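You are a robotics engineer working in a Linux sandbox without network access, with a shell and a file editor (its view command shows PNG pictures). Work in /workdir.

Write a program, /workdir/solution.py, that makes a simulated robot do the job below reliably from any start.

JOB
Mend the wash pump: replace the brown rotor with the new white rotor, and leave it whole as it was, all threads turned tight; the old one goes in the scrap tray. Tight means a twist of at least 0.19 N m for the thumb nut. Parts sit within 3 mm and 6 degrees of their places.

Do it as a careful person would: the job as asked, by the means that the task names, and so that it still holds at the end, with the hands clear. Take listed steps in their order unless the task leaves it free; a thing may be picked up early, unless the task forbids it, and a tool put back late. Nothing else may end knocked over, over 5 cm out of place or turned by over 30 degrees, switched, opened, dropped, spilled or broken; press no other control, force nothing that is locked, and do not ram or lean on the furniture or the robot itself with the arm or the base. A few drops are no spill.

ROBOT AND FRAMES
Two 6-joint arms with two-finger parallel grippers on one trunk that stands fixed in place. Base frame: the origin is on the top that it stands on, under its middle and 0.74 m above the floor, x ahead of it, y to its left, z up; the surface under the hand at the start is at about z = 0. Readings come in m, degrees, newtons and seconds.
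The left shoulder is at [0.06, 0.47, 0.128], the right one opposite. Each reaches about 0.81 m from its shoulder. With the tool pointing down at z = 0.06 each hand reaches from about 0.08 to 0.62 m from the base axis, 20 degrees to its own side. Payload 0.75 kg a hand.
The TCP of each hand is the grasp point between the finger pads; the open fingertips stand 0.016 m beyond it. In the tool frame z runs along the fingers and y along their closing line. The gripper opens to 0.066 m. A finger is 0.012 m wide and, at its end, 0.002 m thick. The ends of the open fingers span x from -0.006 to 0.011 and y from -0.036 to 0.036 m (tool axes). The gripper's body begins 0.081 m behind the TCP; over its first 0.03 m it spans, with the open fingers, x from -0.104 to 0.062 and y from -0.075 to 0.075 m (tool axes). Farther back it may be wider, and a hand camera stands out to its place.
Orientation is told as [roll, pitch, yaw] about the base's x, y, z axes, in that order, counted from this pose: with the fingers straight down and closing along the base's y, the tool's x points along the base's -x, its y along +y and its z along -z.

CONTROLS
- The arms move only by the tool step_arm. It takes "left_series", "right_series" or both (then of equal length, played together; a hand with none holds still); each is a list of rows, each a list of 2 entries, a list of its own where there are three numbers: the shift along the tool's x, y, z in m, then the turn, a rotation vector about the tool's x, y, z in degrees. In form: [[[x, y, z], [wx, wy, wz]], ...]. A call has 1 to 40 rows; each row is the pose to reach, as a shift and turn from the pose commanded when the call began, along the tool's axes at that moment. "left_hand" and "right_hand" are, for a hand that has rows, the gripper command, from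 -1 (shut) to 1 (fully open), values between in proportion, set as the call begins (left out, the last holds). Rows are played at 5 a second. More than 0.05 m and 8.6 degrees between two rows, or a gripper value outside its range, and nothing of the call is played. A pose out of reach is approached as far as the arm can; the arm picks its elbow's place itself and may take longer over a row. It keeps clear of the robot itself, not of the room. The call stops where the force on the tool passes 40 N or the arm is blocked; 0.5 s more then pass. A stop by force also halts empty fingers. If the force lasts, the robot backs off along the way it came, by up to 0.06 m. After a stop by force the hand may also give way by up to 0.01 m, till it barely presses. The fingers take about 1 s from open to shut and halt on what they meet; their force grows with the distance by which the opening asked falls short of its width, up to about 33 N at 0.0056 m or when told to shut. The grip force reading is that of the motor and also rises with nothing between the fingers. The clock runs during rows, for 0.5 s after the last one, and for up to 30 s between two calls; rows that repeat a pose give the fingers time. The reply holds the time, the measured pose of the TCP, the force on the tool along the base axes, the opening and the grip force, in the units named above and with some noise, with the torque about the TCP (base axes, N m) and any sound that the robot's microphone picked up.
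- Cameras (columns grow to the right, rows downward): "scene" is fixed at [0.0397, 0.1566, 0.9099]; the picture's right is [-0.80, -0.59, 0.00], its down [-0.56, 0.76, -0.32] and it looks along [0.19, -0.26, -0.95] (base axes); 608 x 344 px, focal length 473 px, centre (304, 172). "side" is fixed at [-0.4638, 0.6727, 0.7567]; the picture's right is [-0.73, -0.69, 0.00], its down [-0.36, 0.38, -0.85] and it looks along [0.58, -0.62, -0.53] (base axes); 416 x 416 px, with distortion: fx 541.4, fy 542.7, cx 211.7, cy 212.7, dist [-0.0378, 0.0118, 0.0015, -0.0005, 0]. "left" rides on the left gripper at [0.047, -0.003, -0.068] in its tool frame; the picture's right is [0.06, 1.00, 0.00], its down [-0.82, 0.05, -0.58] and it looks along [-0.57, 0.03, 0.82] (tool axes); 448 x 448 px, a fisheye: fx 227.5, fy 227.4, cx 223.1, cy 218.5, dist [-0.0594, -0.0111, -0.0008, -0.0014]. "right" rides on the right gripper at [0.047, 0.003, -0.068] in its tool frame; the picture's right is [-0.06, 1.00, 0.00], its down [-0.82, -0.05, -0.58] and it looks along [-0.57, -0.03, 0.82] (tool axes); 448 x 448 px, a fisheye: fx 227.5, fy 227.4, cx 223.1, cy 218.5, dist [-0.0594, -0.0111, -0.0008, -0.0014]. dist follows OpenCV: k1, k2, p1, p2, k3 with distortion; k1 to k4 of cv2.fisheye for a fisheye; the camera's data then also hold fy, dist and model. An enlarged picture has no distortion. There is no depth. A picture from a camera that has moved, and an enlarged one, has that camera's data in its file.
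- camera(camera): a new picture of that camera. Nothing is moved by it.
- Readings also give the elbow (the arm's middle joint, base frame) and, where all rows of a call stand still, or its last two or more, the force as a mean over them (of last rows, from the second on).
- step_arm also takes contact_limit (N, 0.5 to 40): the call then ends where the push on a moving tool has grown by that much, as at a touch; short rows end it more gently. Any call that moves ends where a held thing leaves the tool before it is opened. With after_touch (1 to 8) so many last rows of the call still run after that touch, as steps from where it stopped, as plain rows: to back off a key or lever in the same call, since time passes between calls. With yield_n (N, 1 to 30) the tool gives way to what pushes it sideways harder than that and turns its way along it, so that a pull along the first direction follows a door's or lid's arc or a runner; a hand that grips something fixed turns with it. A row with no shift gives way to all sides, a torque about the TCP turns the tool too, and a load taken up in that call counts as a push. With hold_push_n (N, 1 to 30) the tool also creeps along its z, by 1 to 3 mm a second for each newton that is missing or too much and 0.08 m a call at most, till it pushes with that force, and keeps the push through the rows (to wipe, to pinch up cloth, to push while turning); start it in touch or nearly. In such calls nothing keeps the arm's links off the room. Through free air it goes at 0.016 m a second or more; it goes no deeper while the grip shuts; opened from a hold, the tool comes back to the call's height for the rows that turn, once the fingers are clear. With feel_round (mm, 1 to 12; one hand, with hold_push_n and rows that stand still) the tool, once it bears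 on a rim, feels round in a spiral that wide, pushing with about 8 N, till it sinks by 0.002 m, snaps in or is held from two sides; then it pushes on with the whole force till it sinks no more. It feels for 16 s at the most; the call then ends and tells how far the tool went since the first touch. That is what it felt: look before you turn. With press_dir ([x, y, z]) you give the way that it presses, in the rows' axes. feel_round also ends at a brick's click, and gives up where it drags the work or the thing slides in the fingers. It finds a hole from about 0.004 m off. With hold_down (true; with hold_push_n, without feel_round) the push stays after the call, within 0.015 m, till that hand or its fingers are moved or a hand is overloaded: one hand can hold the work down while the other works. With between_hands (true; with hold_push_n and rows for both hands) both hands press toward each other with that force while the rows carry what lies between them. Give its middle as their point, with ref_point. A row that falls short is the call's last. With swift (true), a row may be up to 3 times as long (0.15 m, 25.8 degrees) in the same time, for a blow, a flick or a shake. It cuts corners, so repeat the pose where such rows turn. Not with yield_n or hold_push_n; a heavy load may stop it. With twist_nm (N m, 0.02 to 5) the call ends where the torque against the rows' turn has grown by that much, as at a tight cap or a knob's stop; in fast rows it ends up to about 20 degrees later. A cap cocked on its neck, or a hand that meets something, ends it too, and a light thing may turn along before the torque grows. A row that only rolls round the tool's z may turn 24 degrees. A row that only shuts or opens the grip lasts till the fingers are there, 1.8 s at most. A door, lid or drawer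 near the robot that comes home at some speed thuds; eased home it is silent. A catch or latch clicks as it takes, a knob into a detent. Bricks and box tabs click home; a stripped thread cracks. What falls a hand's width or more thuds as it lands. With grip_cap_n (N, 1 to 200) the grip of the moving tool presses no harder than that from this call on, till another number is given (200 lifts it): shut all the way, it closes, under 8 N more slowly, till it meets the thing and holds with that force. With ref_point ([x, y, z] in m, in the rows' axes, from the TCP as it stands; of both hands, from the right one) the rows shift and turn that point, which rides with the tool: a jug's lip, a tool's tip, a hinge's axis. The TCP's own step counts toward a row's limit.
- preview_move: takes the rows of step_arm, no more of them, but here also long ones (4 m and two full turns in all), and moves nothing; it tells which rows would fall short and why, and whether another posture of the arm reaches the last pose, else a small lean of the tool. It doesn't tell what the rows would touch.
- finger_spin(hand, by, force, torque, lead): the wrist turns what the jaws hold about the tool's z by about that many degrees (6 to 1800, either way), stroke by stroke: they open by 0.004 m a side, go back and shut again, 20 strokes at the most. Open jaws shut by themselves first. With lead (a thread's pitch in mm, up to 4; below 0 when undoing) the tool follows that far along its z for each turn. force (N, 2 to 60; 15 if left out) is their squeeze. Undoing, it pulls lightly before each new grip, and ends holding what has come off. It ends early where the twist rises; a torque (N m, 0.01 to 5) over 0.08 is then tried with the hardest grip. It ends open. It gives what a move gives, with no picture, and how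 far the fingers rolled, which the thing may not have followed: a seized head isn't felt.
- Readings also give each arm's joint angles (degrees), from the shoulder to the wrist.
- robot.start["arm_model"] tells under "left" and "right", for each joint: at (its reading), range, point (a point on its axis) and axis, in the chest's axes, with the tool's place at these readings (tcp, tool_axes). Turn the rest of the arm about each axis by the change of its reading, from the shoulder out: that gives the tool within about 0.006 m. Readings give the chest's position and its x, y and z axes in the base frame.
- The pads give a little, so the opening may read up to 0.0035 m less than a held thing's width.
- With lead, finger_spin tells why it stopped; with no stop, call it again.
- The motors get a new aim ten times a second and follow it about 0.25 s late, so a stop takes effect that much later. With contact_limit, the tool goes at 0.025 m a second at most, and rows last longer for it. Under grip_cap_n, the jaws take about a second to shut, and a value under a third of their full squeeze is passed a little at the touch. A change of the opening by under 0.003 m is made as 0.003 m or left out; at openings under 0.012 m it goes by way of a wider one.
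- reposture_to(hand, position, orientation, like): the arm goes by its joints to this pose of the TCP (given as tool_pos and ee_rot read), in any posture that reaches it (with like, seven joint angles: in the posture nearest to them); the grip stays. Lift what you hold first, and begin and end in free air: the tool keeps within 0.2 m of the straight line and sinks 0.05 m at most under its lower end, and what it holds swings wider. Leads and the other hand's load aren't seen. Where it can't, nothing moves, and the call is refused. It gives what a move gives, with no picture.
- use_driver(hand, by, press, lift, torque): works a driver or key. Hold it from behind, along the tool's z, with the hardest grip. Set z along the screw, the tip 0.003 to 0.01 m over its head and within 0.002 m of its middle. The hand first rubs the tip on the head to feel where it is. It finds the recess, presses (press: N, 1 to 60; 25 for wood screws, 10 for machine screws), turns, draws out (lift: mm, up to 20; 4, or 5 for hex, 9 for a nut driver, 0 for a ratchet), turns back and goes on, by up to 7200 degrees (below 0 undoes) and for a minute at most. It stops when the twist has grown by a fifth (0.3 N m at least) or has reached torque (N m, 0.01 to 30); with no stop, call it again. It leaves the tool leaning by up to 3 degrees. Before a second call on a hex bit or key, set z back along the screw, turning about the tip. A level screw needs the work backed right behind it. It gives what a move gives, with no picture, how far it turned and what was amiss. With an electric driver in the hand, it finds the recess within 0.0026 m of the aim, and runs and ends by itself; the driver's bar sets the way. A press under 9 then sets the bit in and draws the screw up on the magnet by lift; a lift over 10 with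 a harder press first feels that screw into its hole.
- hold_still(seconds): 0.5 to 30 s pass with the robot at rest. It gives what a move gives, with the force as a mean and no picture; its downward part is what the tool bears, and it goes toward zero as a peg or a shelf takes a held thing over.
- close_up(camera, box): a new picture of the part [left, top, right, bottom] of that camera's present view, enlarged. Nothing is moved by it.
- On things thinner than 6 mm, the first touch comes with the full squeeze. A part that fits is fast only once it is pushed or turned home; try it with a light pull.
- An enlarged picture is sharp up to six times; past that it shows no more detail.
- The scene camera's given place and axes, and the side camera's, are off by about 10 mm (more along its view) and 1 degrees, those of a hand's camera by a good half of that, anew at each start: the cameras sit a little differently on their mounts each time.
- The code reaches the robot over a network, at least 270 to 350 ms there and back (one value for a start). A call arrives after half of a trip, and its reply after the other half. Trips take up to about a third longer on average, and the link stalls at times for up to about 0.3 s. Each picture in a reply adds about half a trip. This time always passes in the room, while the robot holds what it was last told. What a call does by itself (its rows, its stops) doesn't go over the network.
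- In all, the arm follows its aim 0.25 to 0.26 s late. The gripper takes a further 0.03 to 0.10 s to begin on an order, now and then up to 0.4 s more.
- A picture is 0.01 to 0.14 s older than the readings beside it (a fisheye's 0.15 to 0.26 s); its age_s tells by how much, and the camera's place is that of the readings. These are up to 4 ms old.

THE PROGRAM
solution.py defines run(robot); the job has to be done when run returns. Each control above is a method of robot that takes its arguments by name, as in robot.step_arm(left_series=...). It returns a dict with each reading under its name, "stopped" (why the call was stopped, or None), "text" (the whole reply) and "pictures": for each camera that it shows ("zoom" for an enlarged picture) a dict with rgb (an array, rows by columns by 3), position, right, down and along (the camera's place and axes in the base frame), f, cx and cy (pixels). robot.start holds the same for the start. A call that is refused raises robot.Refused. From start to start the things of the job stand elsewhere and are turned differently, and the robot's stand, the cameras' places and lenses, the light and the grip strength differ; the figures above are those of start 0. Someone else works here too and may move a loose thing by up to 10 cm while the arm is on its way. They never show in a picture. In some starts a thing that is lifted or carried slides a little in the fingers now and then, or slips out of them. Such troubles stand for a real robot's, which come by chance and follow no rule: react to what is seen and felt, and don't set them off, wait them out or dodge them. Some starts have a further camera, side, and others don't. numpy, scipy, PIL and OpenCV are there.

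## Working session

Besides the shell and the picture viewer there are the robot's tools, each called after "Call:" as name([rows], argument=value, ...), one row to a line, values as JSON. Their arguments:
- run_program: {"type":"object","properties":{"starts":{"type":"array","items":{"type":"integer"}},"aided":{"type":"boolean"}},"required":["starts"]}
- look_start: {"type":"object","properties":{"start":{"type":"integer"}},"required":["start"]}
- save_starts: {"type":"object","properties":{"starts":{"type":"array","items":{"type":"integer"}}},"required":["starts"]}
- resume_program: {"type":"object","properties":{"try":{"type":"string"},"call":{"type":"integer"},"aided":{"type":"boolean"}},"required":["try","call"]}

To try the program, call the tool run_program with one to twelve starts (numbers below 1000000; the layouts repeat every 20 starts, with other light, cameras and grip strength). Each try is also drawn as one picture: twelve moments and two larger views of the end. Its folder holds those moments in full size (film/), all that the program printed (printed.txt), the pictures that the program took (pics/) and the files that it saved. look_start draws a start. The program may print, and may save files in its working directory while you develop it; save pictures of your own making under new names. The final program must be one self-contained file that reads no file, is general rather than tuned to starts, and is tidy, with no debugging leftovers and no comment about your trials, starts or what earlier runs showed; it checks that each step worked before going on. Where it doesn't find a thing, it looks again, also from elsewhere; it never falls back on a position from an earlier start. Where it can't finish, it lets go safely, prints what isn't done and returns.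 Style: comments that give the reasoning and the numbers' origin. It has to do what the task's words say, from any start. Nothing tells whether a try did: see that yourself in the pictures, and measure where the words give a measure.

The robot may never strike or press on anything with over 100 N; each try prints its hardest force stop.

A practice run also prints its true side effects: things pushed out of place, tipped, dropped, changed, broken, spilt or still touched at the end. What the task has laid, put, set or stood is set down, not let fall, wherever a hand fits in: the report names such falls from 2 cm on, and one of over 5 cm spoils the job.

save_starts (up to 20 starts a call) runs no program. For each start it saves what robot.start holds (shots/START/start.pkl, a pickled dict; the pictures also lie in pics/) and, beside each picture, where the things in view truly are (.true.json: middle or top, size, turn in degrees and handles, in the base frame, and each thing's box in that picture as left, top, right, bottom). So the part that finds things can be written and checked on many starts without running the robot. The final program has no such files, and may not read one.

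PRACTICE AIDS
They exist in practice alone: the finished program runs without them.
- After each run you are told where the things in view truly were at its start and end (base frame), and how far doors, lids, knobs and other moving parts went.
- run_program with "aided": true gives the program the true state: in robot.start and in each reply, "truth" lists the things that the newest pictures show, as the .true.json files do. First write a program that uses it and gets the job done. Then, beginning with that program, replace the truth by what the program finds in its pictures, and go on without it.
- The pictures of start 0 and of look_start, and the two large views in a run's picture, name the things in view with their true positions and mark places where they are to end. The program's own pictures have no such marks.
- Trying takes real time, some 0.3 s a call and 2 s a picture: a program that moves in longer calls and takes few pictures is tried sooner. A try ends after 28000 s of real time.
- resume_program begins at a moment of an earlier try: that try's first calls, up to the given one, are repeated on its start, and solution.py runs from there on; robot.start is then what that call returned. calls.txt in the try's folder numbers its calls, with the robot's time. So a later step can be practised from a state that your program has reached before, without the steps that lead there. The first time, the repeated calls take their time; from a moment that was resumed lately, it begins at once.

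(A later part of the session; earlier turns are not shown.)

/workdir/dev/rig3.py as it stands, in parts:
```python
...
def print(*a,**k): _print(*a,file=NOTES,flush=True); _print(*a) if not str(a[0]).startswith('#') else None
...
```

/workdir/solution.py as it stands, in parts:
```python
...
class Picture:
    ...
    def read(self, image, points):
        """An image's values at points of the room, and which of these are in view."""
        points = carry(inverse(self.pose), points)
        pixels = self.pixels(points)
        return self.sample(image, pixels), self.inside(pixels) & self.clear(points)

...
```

Call:
run_program(starts=[302,306,307,310,312,315,316,320,321,324,333,339])

```text
start 302: the program ran to its end; ended at 1533 s after 522 calls; force stops 0; side effects: none; picture: runs/046_start302/film.png
truly, at the start (base frame, m): pump motor middle [0.156, 0.08, 0.055], turned -90.0 degrees; white rotor middle [0.076, 0.204, 0.023], turned -120.0 degrees; pump housing middle [0.186, 0.08, 0.086], turned -90.0 degrees; thumb nut middle [0.17, 0.132, 0.097], turned -90.0 degrees; thumb nut middle [0.17, 0.028, 0.097], turned -90.0 degrees; scrap top [0.23, -0.181, 0.004], turned -82.0 degrees; leaflet middle [0.456, -0.013, 0.133], turned -83.0 degrees; scrap tray middle [0.23, -0.181, 0.015], turned -82.0 degrees
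truly, at the end (base frame, m): pump motor middle [0.156, 0.08, 0.055], turned -91.0 degrees; white rotor middle [0.17, 0.08, 0.055], turned -109.0 degrees; pump housing middle [0.186, 0.079, 0.086], turned -91.0 degrees; thumb nut middle [0.171, 0.132, 0.097], turned 146.0 degrees; thumb nut middle [0.169, 0.028, 0.097], turned 32.0 degrees; brown rotor middle [0.228, -0.179, 0.027], turned -108.0 degrees; scrap top [0.23, -0.181, 0.004], turned -82.0 degrees; scrap tray middle [0.23, -0.181, 0.015], turned -82.0 degrees
The pump is mended; twist on the nuts: 0.36 N m and 0.35 N m

start 306: the program ran to its end; ended at 1587 s after 553 calls; force stops 0; side effects: none; picture: runs/046_start306/film.png
truly, at the start (base frame, m): pump motor middle [0.206, 0.03, 0.055], turned -90.0 degrees; white rotor middle [0.332, -0.035, 0.023], turned -126.0 degrees; diffuser ring middle [0.22, 0.03, 0.071], turned -90.0 degrees; pump housing middle [0.236, 0.03, 0.086], turned -90.0 degrees; thumb nut middle [0.22, 0.082, 0.097], turned -90.0 degrees; thumb nut middle [0.22, -0.022, 0.097], turned -90.0 degrees; brown rotor middle [0.22, 0.03, 0.055], turned -90.0 degrees; scrap top [0.34, -0.218, 0.004], turned -90.0 degrees; leaflet middle [0.523, 0.112, 0.133], turned -81.0 degrees; scrap tray middle [0.34, -0.218, 0.015], turned -90.0 degrees
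truly, at the end (base frame, m): pump motor middle [0.206, 0.03, 0.055], turned -91.0 degrees; white rotor middle [0.22, 0.03, 0.055], turned -114.0 degrees; pump housing middle [0.236, 0.029, 0.086], turned -91.0 degrees; thumb nut middle [0.221, 0.082, 0.097], turned 117.0 degrees; thumb nut middle [0.219, -0.022, 0.097], turned -136.0 degrees; brown rotor middle [0.344, -0.211, 0.027], turned -120.0 degrees; scrap top [0.34, -0.218, 0.004], turned -90.0 degrees; scrap tray middle [0.34, -0.218, 0.015], turned -90.0 degrees
the second thumb nut has slipped out of the fingers; trying again
The pump is mended; twist on the nuts: 0.31 N m and 0.30 N m

start 307: the program ran to its end; ended at 1695 s after 554 calls; force stops 0; side effects: none; picture: runs/046_start307/film.png
truly, at the start (base frame, m): pump motor middle [0.256, 0.03, 0.055], turned -90.0 degrees; white rotor middle [0.069, -0.113, 0.023], turned 151.0 degrees; diffuser ring middle [0.27, 0.03, 0.071], turned -90.0 degrees; pump housing middle [0.286, 0.03, 0.086], turned -90.0 degrees; thumb nut middle [0.27, 0.082, 0.097], turned -90.0 degrees; thumb nut middle [0.27, -0.022, 0.097], turned -90.0 degrees; brown rotor middle [0.27, 0.03, 0.055], turned -90.0 degrees; scrap top [0.429, -0.148, 0.004], turned -96.0 degrees; scrap tray middle [0.429, -0.148, 0.015], turned -96.0 degrees; leaflet middle [0.642, 0.013, 0.133], turned -83.0 degrees
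truly, at the end (base frame, m): pump motor middle [0.256, 0.03, 0.055], turned -91.0 degrees; white rotor middle [0.271, 0.03, 0.055], turned 158.0 degrees; pump housing middle [0.286, 0.029, 0.086], turned -91.0 degrees; thumb nut middle [0.271, 0.082, 0.097], turned 124.0 degrees; thumb nut middle [0.269, -0.022, 0.097], turned -150.0 degrees; brown rotor middle [0.427, -0.148, 0.027], turned -115.0 degrees; scrap top [0.429, -0.148, 0.004], turned -96.0 degrees; scrap tray middle [0.429, -0.148, 0.015], turned -96.0 degrees
The pump is mended; twist on the nuts: 0.31 N m and 0.30 N m

start 310: the program ran to its end; ended at 1705 s after 568 calls; force stops 0; side effects: none; picture: runs/046_start310/film.png
truly, at the start (base frame, m): pump motor middle [0.256, 0.03, 0.055], turned -90.0 degrees; white rotor middle [0.069, -0.068, 0.023], turned -33.0 degrees; diffuser ring middle [0.27, 0.03, 0.071], turned -90.0 degrees; pump housing middle [0.286, 0.03, 0.086], turned -90.0 degrees; thumb nut middle [0.27, 0.082, 0.097], turned -90.0 degrees; thumb nut middle [0.27, -0.022, 0.097], turned -90.0 degrees; brown rotor middle [0.27, 0.03, 0.055], turned -90.0 degrees; scrap top [0.358, -0.138, 0.004], turned 13.0 degrees; scrap tray middle [0.358, -0.138, 0.015], turned 13.0 degrees; leaflet middle [0.588, 0.079, 0.133], turned -98.0 degrees
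truly, at the end (base frame, m): pump motor middle [0.256, 0.03, 0.055], turned -91.0 degrees; white rotor middle [0.27, 0.029, 0.055], turned -81.0 degrees; pump housing middle [0.287, 0.029, 0.086], turned -91.0 degrees; thumb nut middle [0.271, 0.082, 0.097], turned 180.0 degrees; thumb nut middle [0.269, -0.022, 0.097], turned -179.0 degrees; brown rotor middle [0.363, -0.134, 0.027], turned -110.0 degrees; scrap top [0.358, -0.138, 0.004], turned 13.0 degrees; scrap tray middle [0.358, -0.138, 0.015], turned 13.0 degrees
The pump is mended; twist on the nuts: 0.31 N m and 0.30 N m

start 312: the program ran to its end; ended at 1660 s after 544 calls; force stops 0; side effects: none; picture: runs/046_start312/film.png
truly, at the start (base frame, m): pump motor middle [0.206, 0.03, 0.055], turned -90.0 degrees; white rotor middle [0.305, -0.065, 0.023], turned 40.0 degrees; diffuser ring middle [0.22, 0.03, 0.071], turned -90.0 degrees; pump housing middle [0.236, 0.03, 0.086], turned -90.0 degrees; thumb nut middle [0.22, 0.082, 0.097], turned -90.0 degrees; thumb nut middle [0.22, -0.022, 0.097], turned -90.0 degrees; brown rotor middle [0.22, 0.03, 0.055], turned -90.0 degrees; scrap top [0.27, -0.21, 0.004], turned -97.0 degrees; scrap tray middle [0.27, -0.21, 0.015], turned -97.0 degrees; leaflet middle [0.477, 0.014, 0.133], turned -90.0 degrees
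truly, at the end (base frame, m): pump motor middle [0.206, 0.03, 0.055], turned -91.0 degrees; white rotor middle [0.22, 0.03, 0.055], turned 38.0 degrees; pump housing middle [0.236, 0.03, 0.086], turned -91.0 degrees; thumb nut middle [0.221, 0.082, 0.097], turned 71.0 degrees; thumb nut middle [0.219, -0.022, 0.097], turned -152.0 degrees; brown rotor middle [0.27, -0.205, 0.027], turned -111.0 degrees; scrap top [0.27, -0.21, 0.004], turned -97.0 degrees; scrap tray middle [0.27, -0.21, 0.015], turned -97.0 degrees
The pump is mended; twist on the nuts: 0.35 N m and 0.30 N m

start 315: the program ran to its end; ended at 1513 s after 521 calls; force stops 0; side effects: none; picture: runs/046_start315/film.png
truly, at the start (base frame, m): pump motor middle [0.256, 0.08, 0.055], turned -90.0 degrees; white rotor middle [0.124, 0.066, 0.023], turned -78.0 degrees; diffuser ring middle [0.27, 0.08, 0.071], turned -90.0 degrees; pump housing middle [0.286, 0.08, 0.086], turned -90.0 degrees; thumb nut middle [0.27, 0.132, 0.097], turned -90.0 degrees; thumb nut middle [0.27, 0.028, 0.097], turned -90.0 degrees; scrap top [0.348, -0.119, 0.004], turned -69.0 degrees; scrap tray middle [0.348, -0.119, 0.015], turned -69.0 degrees; leaflet middle [0.584, 0.179, 0.133], turned -85.0 degrees
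truly, at the end (base frame, m): pump motor middle [0.256, 0.08, 0.055], turned -91.0 degrees; white rotor middle [0.271, 0.08, 0.055], turned -60.0 degrees; pump housing middle [0.286, 0.079, 0.086], turned -91.0 degrees; thumb nut middle [0.271, 0.132, 0.097], turned -171.0 degrees; thumb nut middle [0.269, 0.028, 0.097], turned 80.0 degrees; brown rotor middle [0.349, -0.118, 0.027], turned -108.0 degrees; scrap top [0.348, -0.119, 0.004], turned -69.0 degrees; scrap tray middle [0.348, -0.119, 0.015], turned -69.0 degrees; leaflet middle [0.584, 0.179, 0.133], turned -85.0 degrees
The pump is mended; twist on the nuts: 0.33 N m and 0.33 N m

start 316: the program ran to its end; ended at 1728 s after 565 calls; force stops 0; side effects: none; picture: runs/046_start316/film.png
truly, at the start (base frame, m): pump motor middle [0.156, 0.03, 0.055], turned -90.0 degrees; white rotor middle [-0.073, -0.117, 0.023], turned -5.0 degrees; diffuser ring middle [0.17, 0.03, 0.071], turned -90.0 degrees; pump housing middle [0.186, 0.03, 0.086], turned -90.0 degrees; thumb nut middle [0.17, 0.082, 0.097], turned -90.0 degrees; thumb nut middle [0.17, -0.022, 0.097], turned -90.0 degrees; scrap top [0.262, -0.177, 0.004], turned -109.0 degrees; scrap tray middle [0.262, -0.177, 0.015], turned -109.0 degrees; leaflet middle [0.52, 0.047, 0.133], turned -99.0 degrees
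truly, at the end (base frame, m): pump motor middle [0.156, 0.03, 0.055], turned -91.0 degrees; white rotor middle [0.169, 0.03, 0.055], turned -94.0 degrees; pump housing middle [0.186, 0.029, 0.086], turned -91.0 degrees; thumb nut middle [0.171, 0.082, 0.097], turned 140.0 degrees; thumb nut middle [0.169, -0.022, 0.097], turned 130.0 degrees; brown rotor middle [0.261, -0.173, 0.027], turned -112.0 degrees; scrap top [0.262, -0.177, 0.004], turned -109.0 degrees; scrap tray middle [0.262, -0.177, 0.015], turned -109.0 degrees
The pump is mended; twist on the nuts: 0.31 N m and 0.36 N m

start 320: the program ran to its end; ended at 1472 s after 523 calls; force stops 0; side effects: none; picture: runs/046_start320/film.png
truly, at the start (base frame, m): pump motor middle [0.156, 0.03, 0.055], turned -90.0 degrees; white rotor middle [0.29, 0.13, 0.023], turned -134.0 degrees; diffuser ring middle [0.17, 0.03, 0.071], turned -90.0 degrees; pump housing middle [0.186, 0.03, 0.086], turned -90.0 degrees; thumb nut middle [0.17, 0.082, 0.097], turned -90.0 degrees; thumb nut middle [0.17, -0.022, 0.097], turned -90.0 degrees; brown rotor middle [0.17, 0.03, 0.055], turned -90.0 degrees; scrap top [0.274, -0.157, 0.004], turned -77.0 degrees; scrap tray middle [0.274, -0.157, 0.015], turned -77.0 degrees; leaflet middle [0.496, -0.004, 0.133], turned -81.0 degrees
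truly, at the end (base frame, m): pump motor middle [0.156, 0.03, 0.055], turned -91.0 degrees; white rotor middle [0.17, 0.031, 0.055], turned -156.0 degrees; pump housing middle [0.187, 0.029, 0.086], turned -91.0 degrees; thumb nut middle [0.171, 0.082, 0.097], turned 150.0 degrees; thumb nut middle [0.169, -0.022, 0.097], turned -168.0 degrees; brown rotor middle [0.272, -0.156, 0.027], turned -112.0 degrees; scrap top [0.274, -0.156, 0.004], turned -77.0 degrees; scrap tray middle [0.274, -0.156, 0.015], turned -77.0 degrees
The pump is mended; twist on the nuts: 0.33 N m and 0.36 N m

start 321: the program ran to its end; ended at 1594 s after 542 calls; force stops 0; side effects: none; picture: runs/046_start321/film.png
truly, at the start (base frame, m): pump motor middle [0.206, 0.03, 0.055], turned -90.0 degrees; white rotor middle [0.155, -0.1, 0.023], turned -164.0 degrees; diffuser ring middle [0.22, 0.03, 0.071], turned -90.0 degrees; pump housing middle [0.236, 0.03, 0.086], turned -90.0 degrees; thumb nut middle [0.22, 0.082, 0.097], turned -90.0 degrees; thumb nut middle [0.22, -0.022, 0.097], turned -90.0 degrees; brown rotor middle [0.22, 0.03, 0.055], turned -90.0 degrees; scrap top [0.335, -0.171, 0.004], turned -96.0 degrees; scrap tray middle [0.335, -0.171, 0.015], turned -96.0 degrees; leaflet middle [0.594, -0.086, 0.133], turned -83.0 degrees
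truly, at the end (base frame, m): pump motor middle [0.206, 0.03, 0.055], turned -91.0 degrees; white rotor middle [0.22, 0.03, 0.055], turned -168.0 degrees; pump housing middle [0.236, 0.029, 0.086], turned -91.0 degrees; thumb nut middle [0.221, 0.082, 0.097], turned 88.0 degrees; thumb nut middle [0.219, -0.022, 0.097], turned -157.0 degrees; brown rotor middle [0.337, -0.17, 0.027], turned -120.0 degrees; scrap top [0.335, -0.171, 0.004], turned -96.0 degrees; scrap tray middle [0.335, -0.171, 0.015], turned -96.0 degrees
The pump is mended; twist on the nuts: 0.34 N m and 0.34 N m

start 324: the program ran to its end; ended at 1575 s after 539 calls; force stops 0; side effects: none; picture: runs/046_start324/film.png
truly, at the start (base frame, m): pump motor middle [0.256, 0.08, 0.055], turned -90.0 degrees; white rotor middle [0.381, 0.216, 0.023], turned 173.0 degrees; diffuser ring middle [0.27, 0.08, 0.071], turned -90.0 degrees; pump housing middle [0.286, 0.08, 0.086], turned -90.0 degrees; thumb nut middle [0.27, 0.132, 0.097], turned -90.0 degrees; thumb nut middle [0.27, 0.028, 0.097], turned -90.0 degrees; scrap top [0.314, -0.162, 0.004], turned -104.0 degrees; scrap tray middle [0.314, -0.162, 0.015], turned -104.0 degrees; leaflet middle [0.596, 0.031, 0.133], turned -85.0 degrees
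truly, at the end (base frame, m): pump motor middle [0.256, 0.08, 0.055], turned -91.0 degrees; white rotor middle [0.27, 0.079, 0.055], turned -177.0 degrees; pump housing middle [0.286, 0.079, 0.086], turned -91.0 degrees; thumb nut middle [0.271, 0.132, 0.097], turned 163.0 degrees; thumb nut middle [0.269, 0.028, 0.097], turned 78.0 degrees; brown rotor middle [0.315, -0.162, 0.027], turned -109.0 degrees; scrap top [0.314, -0.162, 0.004], turned -104.0 degrees; scrap tray middle [0.314, -0.162, 0.015], turned -104.0 degrees
the white rotor is no longer where it was; trying again
The pump is mended; twist on the nuts: 0.33 N m and 0.32 N m

start 333: the program ran to its end; ended at 1599 s after 533 calls; force stops 0; side effects: none; picture: runs/046_start333/film.png
truly, at the start (base frame, m): pump motor middle [0.256, 0.08, 0.055], turned -90.0 degrees; white rotor middle [0.137, 0.128, 0.023], turned 77.0 degrees; diffuser ring middle [0.27, 0.08, 0.071], turned -90.0 degrees; pump housing middle [0.286, 0.08, 0.086], turned -90.0 degrees; thumb nut middle [0.27, 0.132, 0.097], turned -90.0 degrees; thumb nut middle [0.27, 0.028, 0.097], turned -90.0 degrees; brown rotor middle [0.27, 0.08, 0.055], turned -90.0 degrees; scrap top [0.328, -0.17, 0.004], turned -83.0 degrees; scrap tray middle [0.328, -0.17, 0.015], turned -83.0 degrees; leaflet middle [0.551, 0.018, 0.133], turned -82.0 degrees
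truly, at the end (base frame, m): pump motor middle [0.256, 0.08, 0.055], turned -91.0 degrees; white rotor middle [0.27, 0.079, 0.055], turned 91.0 degrees; pump housing middle [0.286, 0.08, 0.086], turned -91.0 degrees; thumb nut middle [0.271, 0.132, 0.097], turned 139.0 degrees; thumb nut middle [0.269, 0.028, 0.097], turned -162.0 degrees; brown rotor middle [0.328, -0.17, 0.027], turned -111.0 degrees; scrap top [0.328, -0.17, 0.004], turned -83.0 degrees; scrap tray middle [0.328, -0.17, 0.015], turned -83.0 degrees
The pump is mended; twist on the nuts: 0.39 N m and 0.32 N m

start 339: the program ran to its end; ended at 1561 s after 527 calls; force stops 0; side effects: none; picture: runs/046_start339/film.png
truly, at the start (base frame, m): pump motor middle [0.256, 0.08, 0.055], turned -90.0 degrees; white rotor middle [0.099, -0.131, 0.023], turned 88.0 degrees; diffuser ring middle [0.27, 0.08, 0.071], turned -90.0 degrees; pump housing middle [0.286, 0.08, 0.086], turned -90.0 degrees; thumb nut middle [0.27, 0.132, 0.097], turned -90.0 degrees; thumb nut middle [0.27, 0.028, 0.097], turned -90.0 degrees; scrap top [0.326, -0.088, 0.004], turned 81.0 degrees; scrap tray middle [0.326, -0.088, 0.015], turned 81.0 degrees; leaflet middle [0.545, -0.003, 0.133], turned -82.0 degrees
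truly, at the end (base frame, m): pump motor middle [0.256, 0.08, 0.055], turned -91.0 degrees; white rotor middle [0.27, 0.081, 0.055], turned 73.0 degrees; diffuser ring middle [0.27, 0.079, 0.071], turned -91.0 degrees; pump housing middle [0.286, 0.08, 0.086], turned -91.0 degrees; thumb nut middle [0.271, 0.132, 0.097], turned 148.0 degrees; thumb nut middle [0.269, 0.028, 0.097], turned -153.0 degrees; brown rotor middle [0.323, -0.093, 0.027], turned -105.0 degrees; scrap top [0.326, -0.088, 0.004], turned 81.0 degrees
The pump is mended; twist on the nuts: 0.41 N m and 0.30 N m
```

View /workdir/runs/046_start306/film.png

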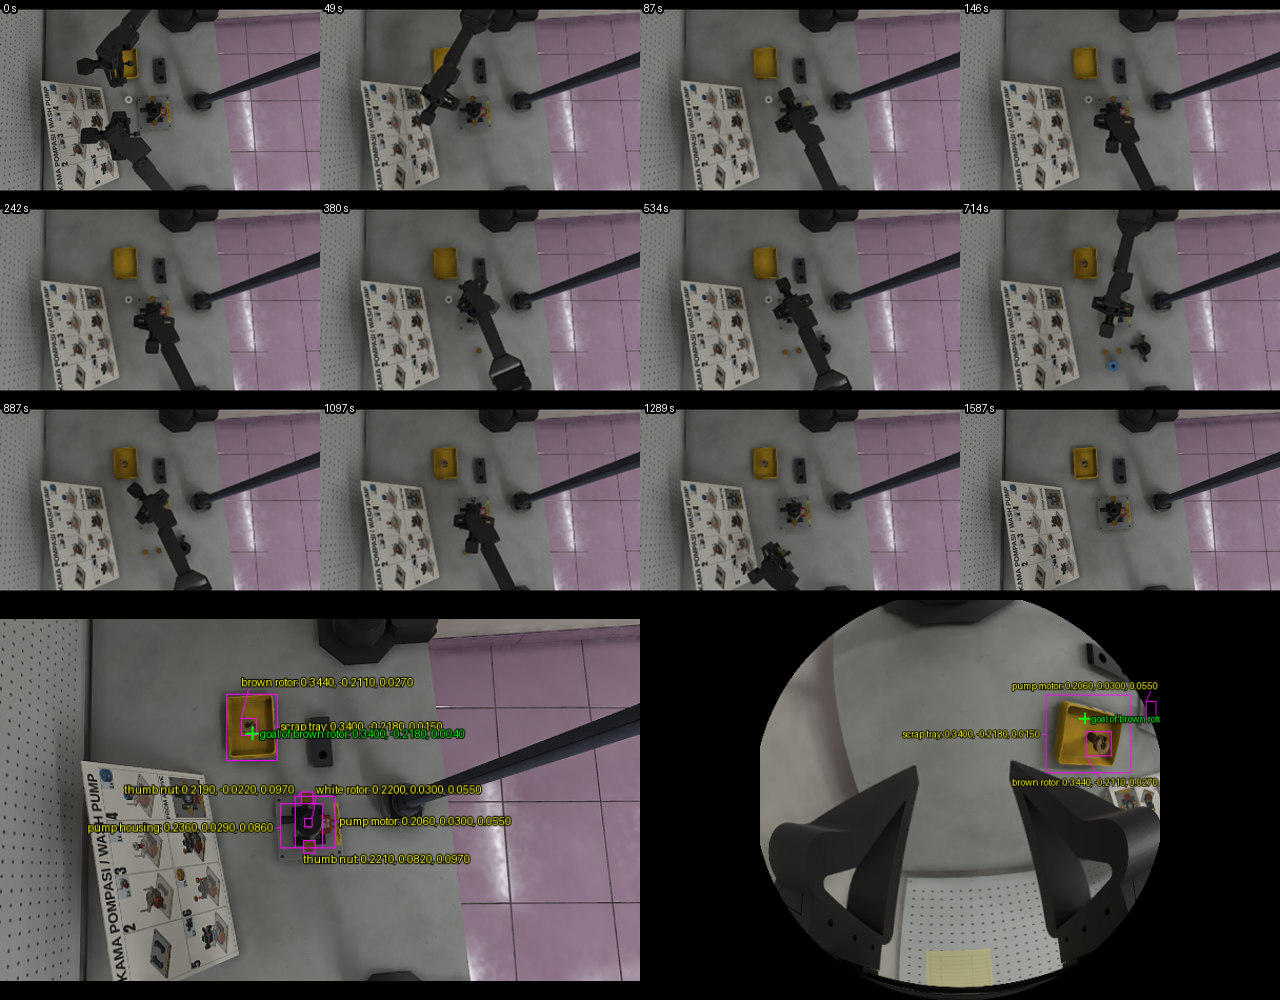

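View /workdir/runs/046_start302/film.png

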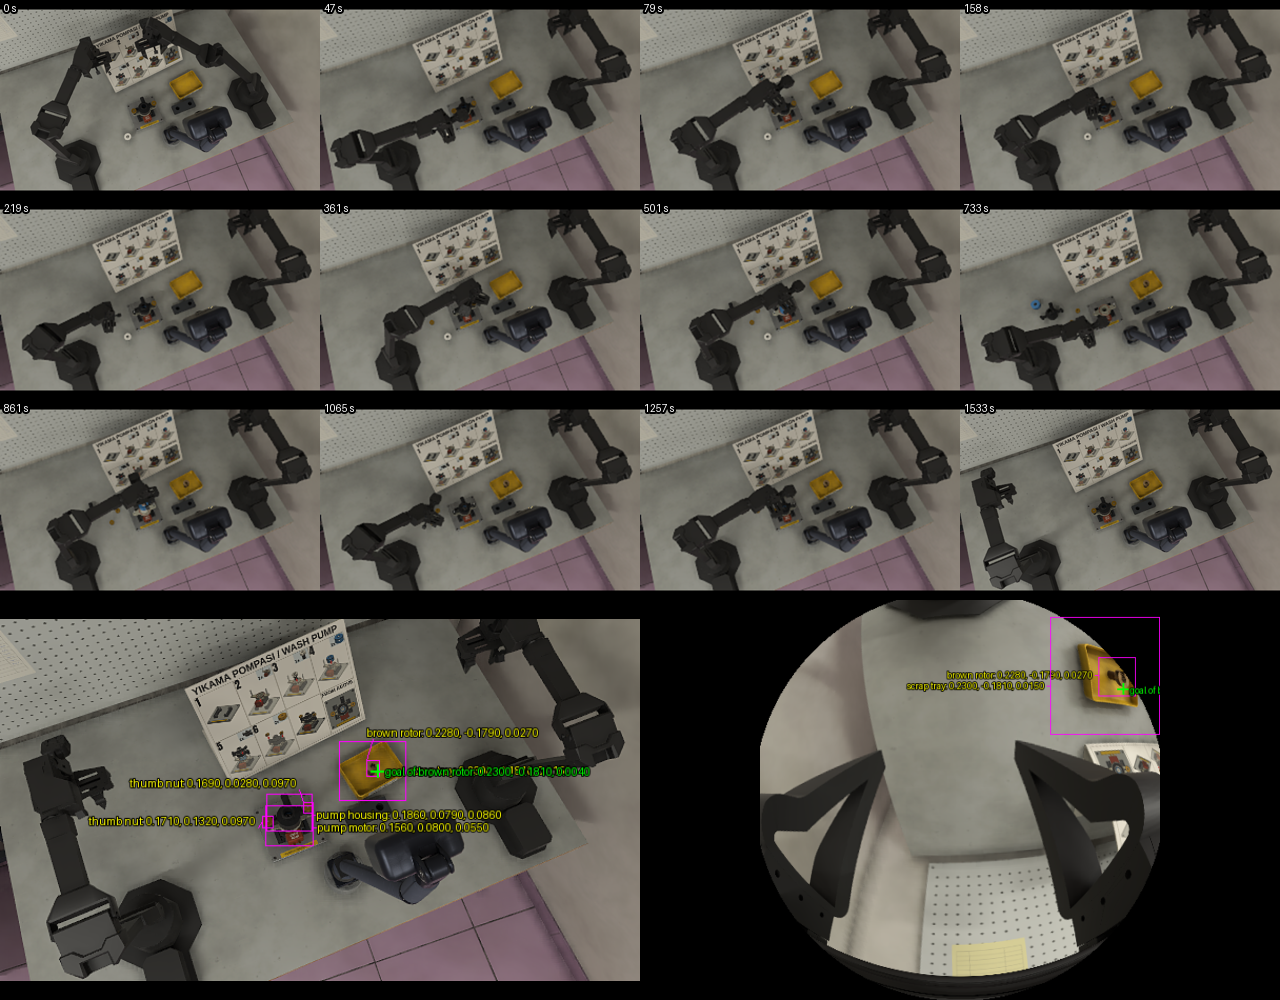

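```bash
cd /workdir; md5sum solution.py; ls runs/046_start306 runs/046_start306/film; for d in runs/046_*; do echo $d; cat $d/printed.txt; done
```

```text
356739791bc215149a9cda64d476c294  solution.py
runs/046_start306:
calls.txt
film
film.png
pics
printed.txt
solution.py

runs/046_start306/film:
00_0s.png
01_49s.png
02_87s.png
03_146s.png
04_242s.png
05_380s.png
06_534s.png
07_714s.png
08_887s.png
09_1097s.png
10_1289s.png
11_1587s.png
runs/046_start302
The pump is mended; twist on the nuts: 0.36 N m and 0.35 N m
runs/046_start306
the second thumb nut has slipped out of the fingers; trying again
The pump is mended; twist on the nuts: 0.31 N m and 0.30 N m
runs/046_start307
The pump is mended; twist on the nuts: 0.31 N m and 0.30 N m
runs/046_start310
The pump is mended; twist on the nuts: 0.31 N m and 0.30 N m
runs/046_start312
The pump is mended; twist on the nuts: 0.35 N m and 0.30 N m
runs/046_start315
The pump is mended; twist on the nuts: 0.33 N m and 0.33 N m
runs/046_start316
The pump is mended; twist on the nuts: 0.31 N m and 0.36 N m
runs/046_start320
The pump is mended; twist on the nuts: 0.33 N m and 0.36 N m
runs/046_start321
The pump is mended; twist on the nuts: 0.34 N m and 0.34 N m
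runs/046_start324
the white rotor is no longer where it was; trying again
The pump is mended; twist on the nuts: 0.33 N m and 0.32 N m
runs/046_start333
The pump is mended; twist on the nuts: 0.39 N m and 0.32 N m
runs/046_start339
The pump is mended; twist on the nuts: 0.41 N m and 0.30 N m
```

```bash
cd /workdir; ls runs/046_start306/pics | wc -l; ls runs/046_start306/pics | head -5; cat > /tmp/m.py <<'E'
import glob, numpy as np, cv2
from PIL import Image, ImageDraw
runs=sorted(glob.glob('/workdir/runs/046_*'))
# end frames
W,H=426,241
sheet=Image.new('RGB',(3*W,4*H))
for i,r in enumerate(runs):
    f=sorted(glob.glob(r+'/film/*.png'))[-1]
    im=Image.open(f).convert('RGB').resize((W,H)); ImageDraw.Draw(im).text((3,3),r[-3:],fill='red')
    sheet.paste(im,((i%3)*W,(i//3)*H))
sheet.save('/workdir/pics/end046.png')
# last enlarged picture in which much blue is near the middle = ring seated on pump
S=310
sheet=Image.new('RGB',(4*S,3*S))
for i,r in enumerate(runs):
    best=None
    for f in sorted(glob.glob(r+'/pics/*zoom*.png')):
        a=np.array(Image.open(f).convert('RGB')); h=cv2.cvtColor(a,cv2.COLOR_RGB2HSV)
        n=a.shape[0]; c=h[n//4:3*n//4,n//4:3*n//4]
        m=((c[...,0]>95)&(c[...,0]<115)&(c[...,1]>110)&(c[...,2]>60)).mean()
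        if m>0.12: best=f
    if best:
        im=Image.open(best).convert('RGB').resize((S,S)); ImageDraw.Draw(im).text((3,3),r[-3:]+' '+best.split('/')[-1],fill='red')
        sheet.paste(im,((i%4)*S,(i//4)*S))
sheet.save('/workdir/pics/ring046.png')
E
python /tmp/m.py
```

```text
380
000_left.json
000_left.png
000_right.json
000_right.png
000_scene.json
```

View /workdir/pics/end046.png

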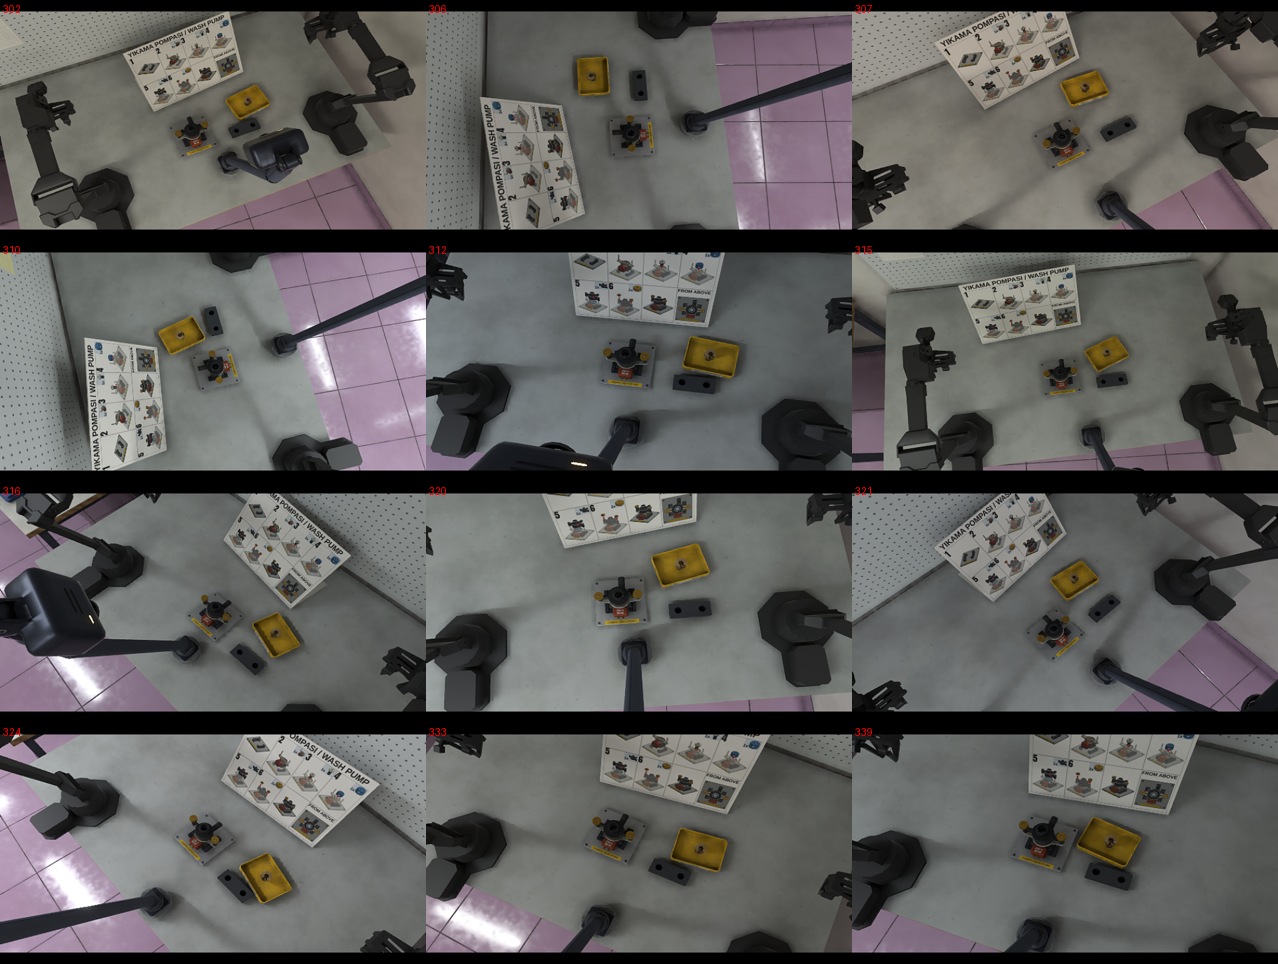

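View /workdir/pics/ring046.png

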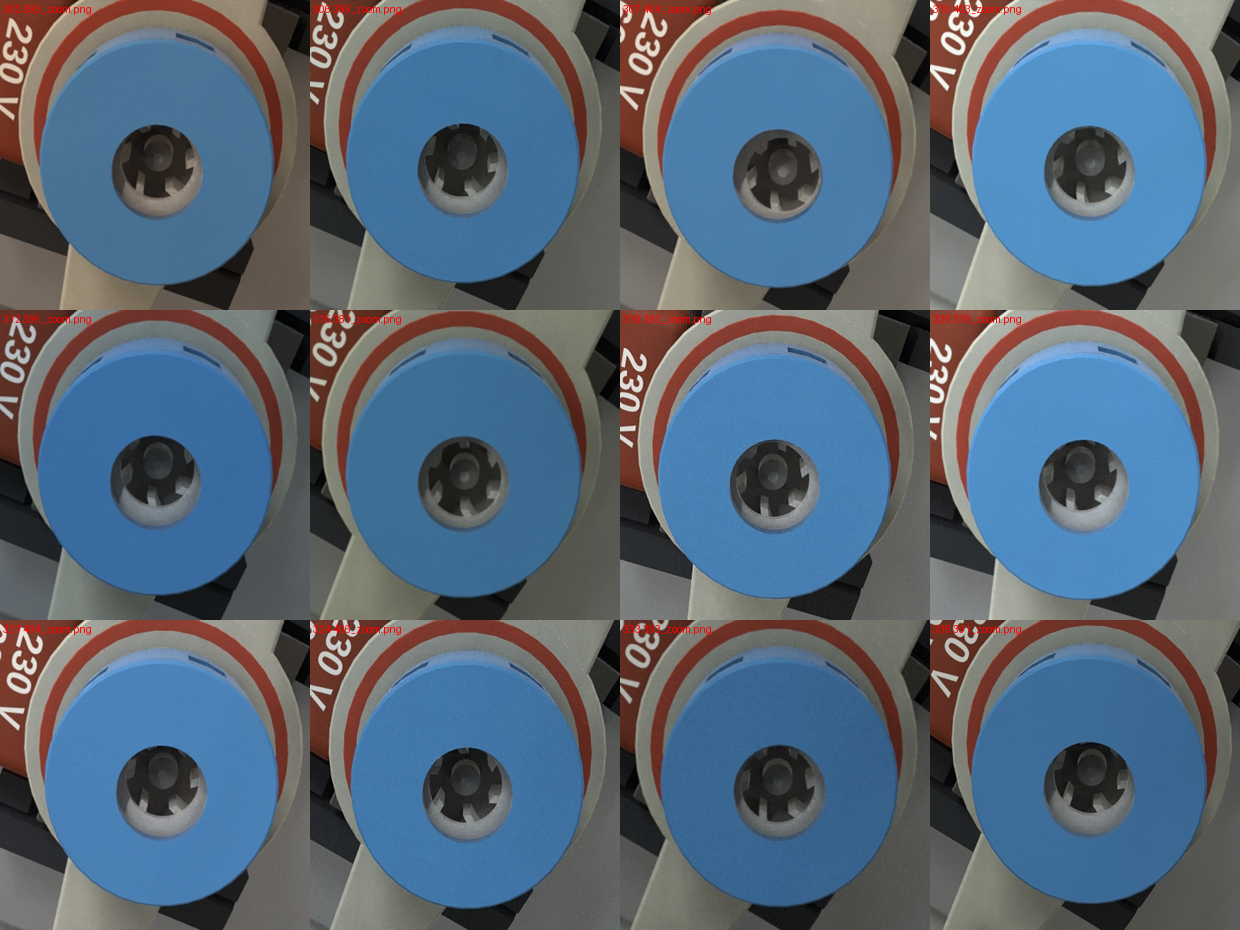

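```bash
cd /workdir; cmp solution.py runs/046_start339/solution.py && echo same; grep -n -i -E "trial|debug|pickle|imwrite|\.save\(|open\(|truth|sleep|start [0-9]|run [0-9]|earlier|TODO" solution.py; echo ---; grep -n "print(" solution.py; echo ---; sed -n 1,32p solution.py; python - <<'E'
import ast,re
s=open('/workdir/solution.py').read(); t=ast.parse(s)
names=[n.name for n in ast.walk(t) if isinstance(n,(ast.FunctionDef,ast.ClassDef))]
print('unused:',[n for n in names if len(re.findall(r'\b'+n+r'\b',s))<2 and not n.startswith('__')])
E
```

```text
same
1198:    trials = []
1201:            trial = camera @ pose(eye + (spot - eye) * (height - eye[2]) / (spot - eye)[2], axes)
1202:            rims, shape = carry(trial, skin).reshape(len(inks), -1, 3), np.zeros_like(colours)
1207:            trials.append((score, trial, 4.0 * (np.array(shift) - reach)))
1209:    for _, trial, shift in sorted(trials, key=lambda trial: -trial[0]):
1210:        place = length(trial[:3, 3]) * picture.rays(picture.pixels(trial[:3, 3]) + shift)
1211:        poses.append(picture.pose @ pose(place, trial[:3, :3]) @ pose(-part.heart * UP))
---
1902:        print(f"the {part.name} does not go in; taking it anew")
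2020:                print(f"{trouble}; trying again")
2199:        print(f"Stopped, since {trouble}. Not done: {', '.join(name for name, _ in steps)}.")
2203:        print("The pump is mended; twist on the nuts:", " and ".join(f"{nut.twist:.2f} N m" for nut in repair.nuts))
---
"""Mend the wash pump: change the brown rotor for the white one.

The pump is a stack on a fixed plate: motor, rotor, diffuser ring, housing, and two thumb nuts on the motor's
studs. As its leaflet tells, nuts, housing and ring come off and are stood on bare bench, the brown rotor goes
in the scrap tray, and the white rotor, ring, housing and nuts go back on.

The parts fit with little play, while the arms' readings are off by millimetres and degrees. So every pose is
measured by fitting a part's outline to an enlarged picture from the hand's camera, and the plate, which
cannot move, serves as the frame for all of them. Each step ends with a look at what it has done. A part that is
not where it should be is sought, picked up however it lies, and stood upright before the step is tried again.
"""

from contextlib import suppress
from functools import partial
from itertools import product

import cv2
import numpy as np
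from scipy.spatial.transform import Rotation

# ---------------------------------------------------------------------------
# Frames. Lengths are in mm and angles in degrees; a pose is a 4 x 4 matrix.
# ---------------------------------------------------------------------------

UP = np.array([0.0, 0.0, 1.0])
FINGERS_DOWN = np.diag([-1.0, 1.0, -1.0])   # the tool's axes at roll = pitch = yaw = 0


def turn(vector):
    return cv2.Rodrigues(np.radians(np.array(vector, float)))[0]


unused: []
```

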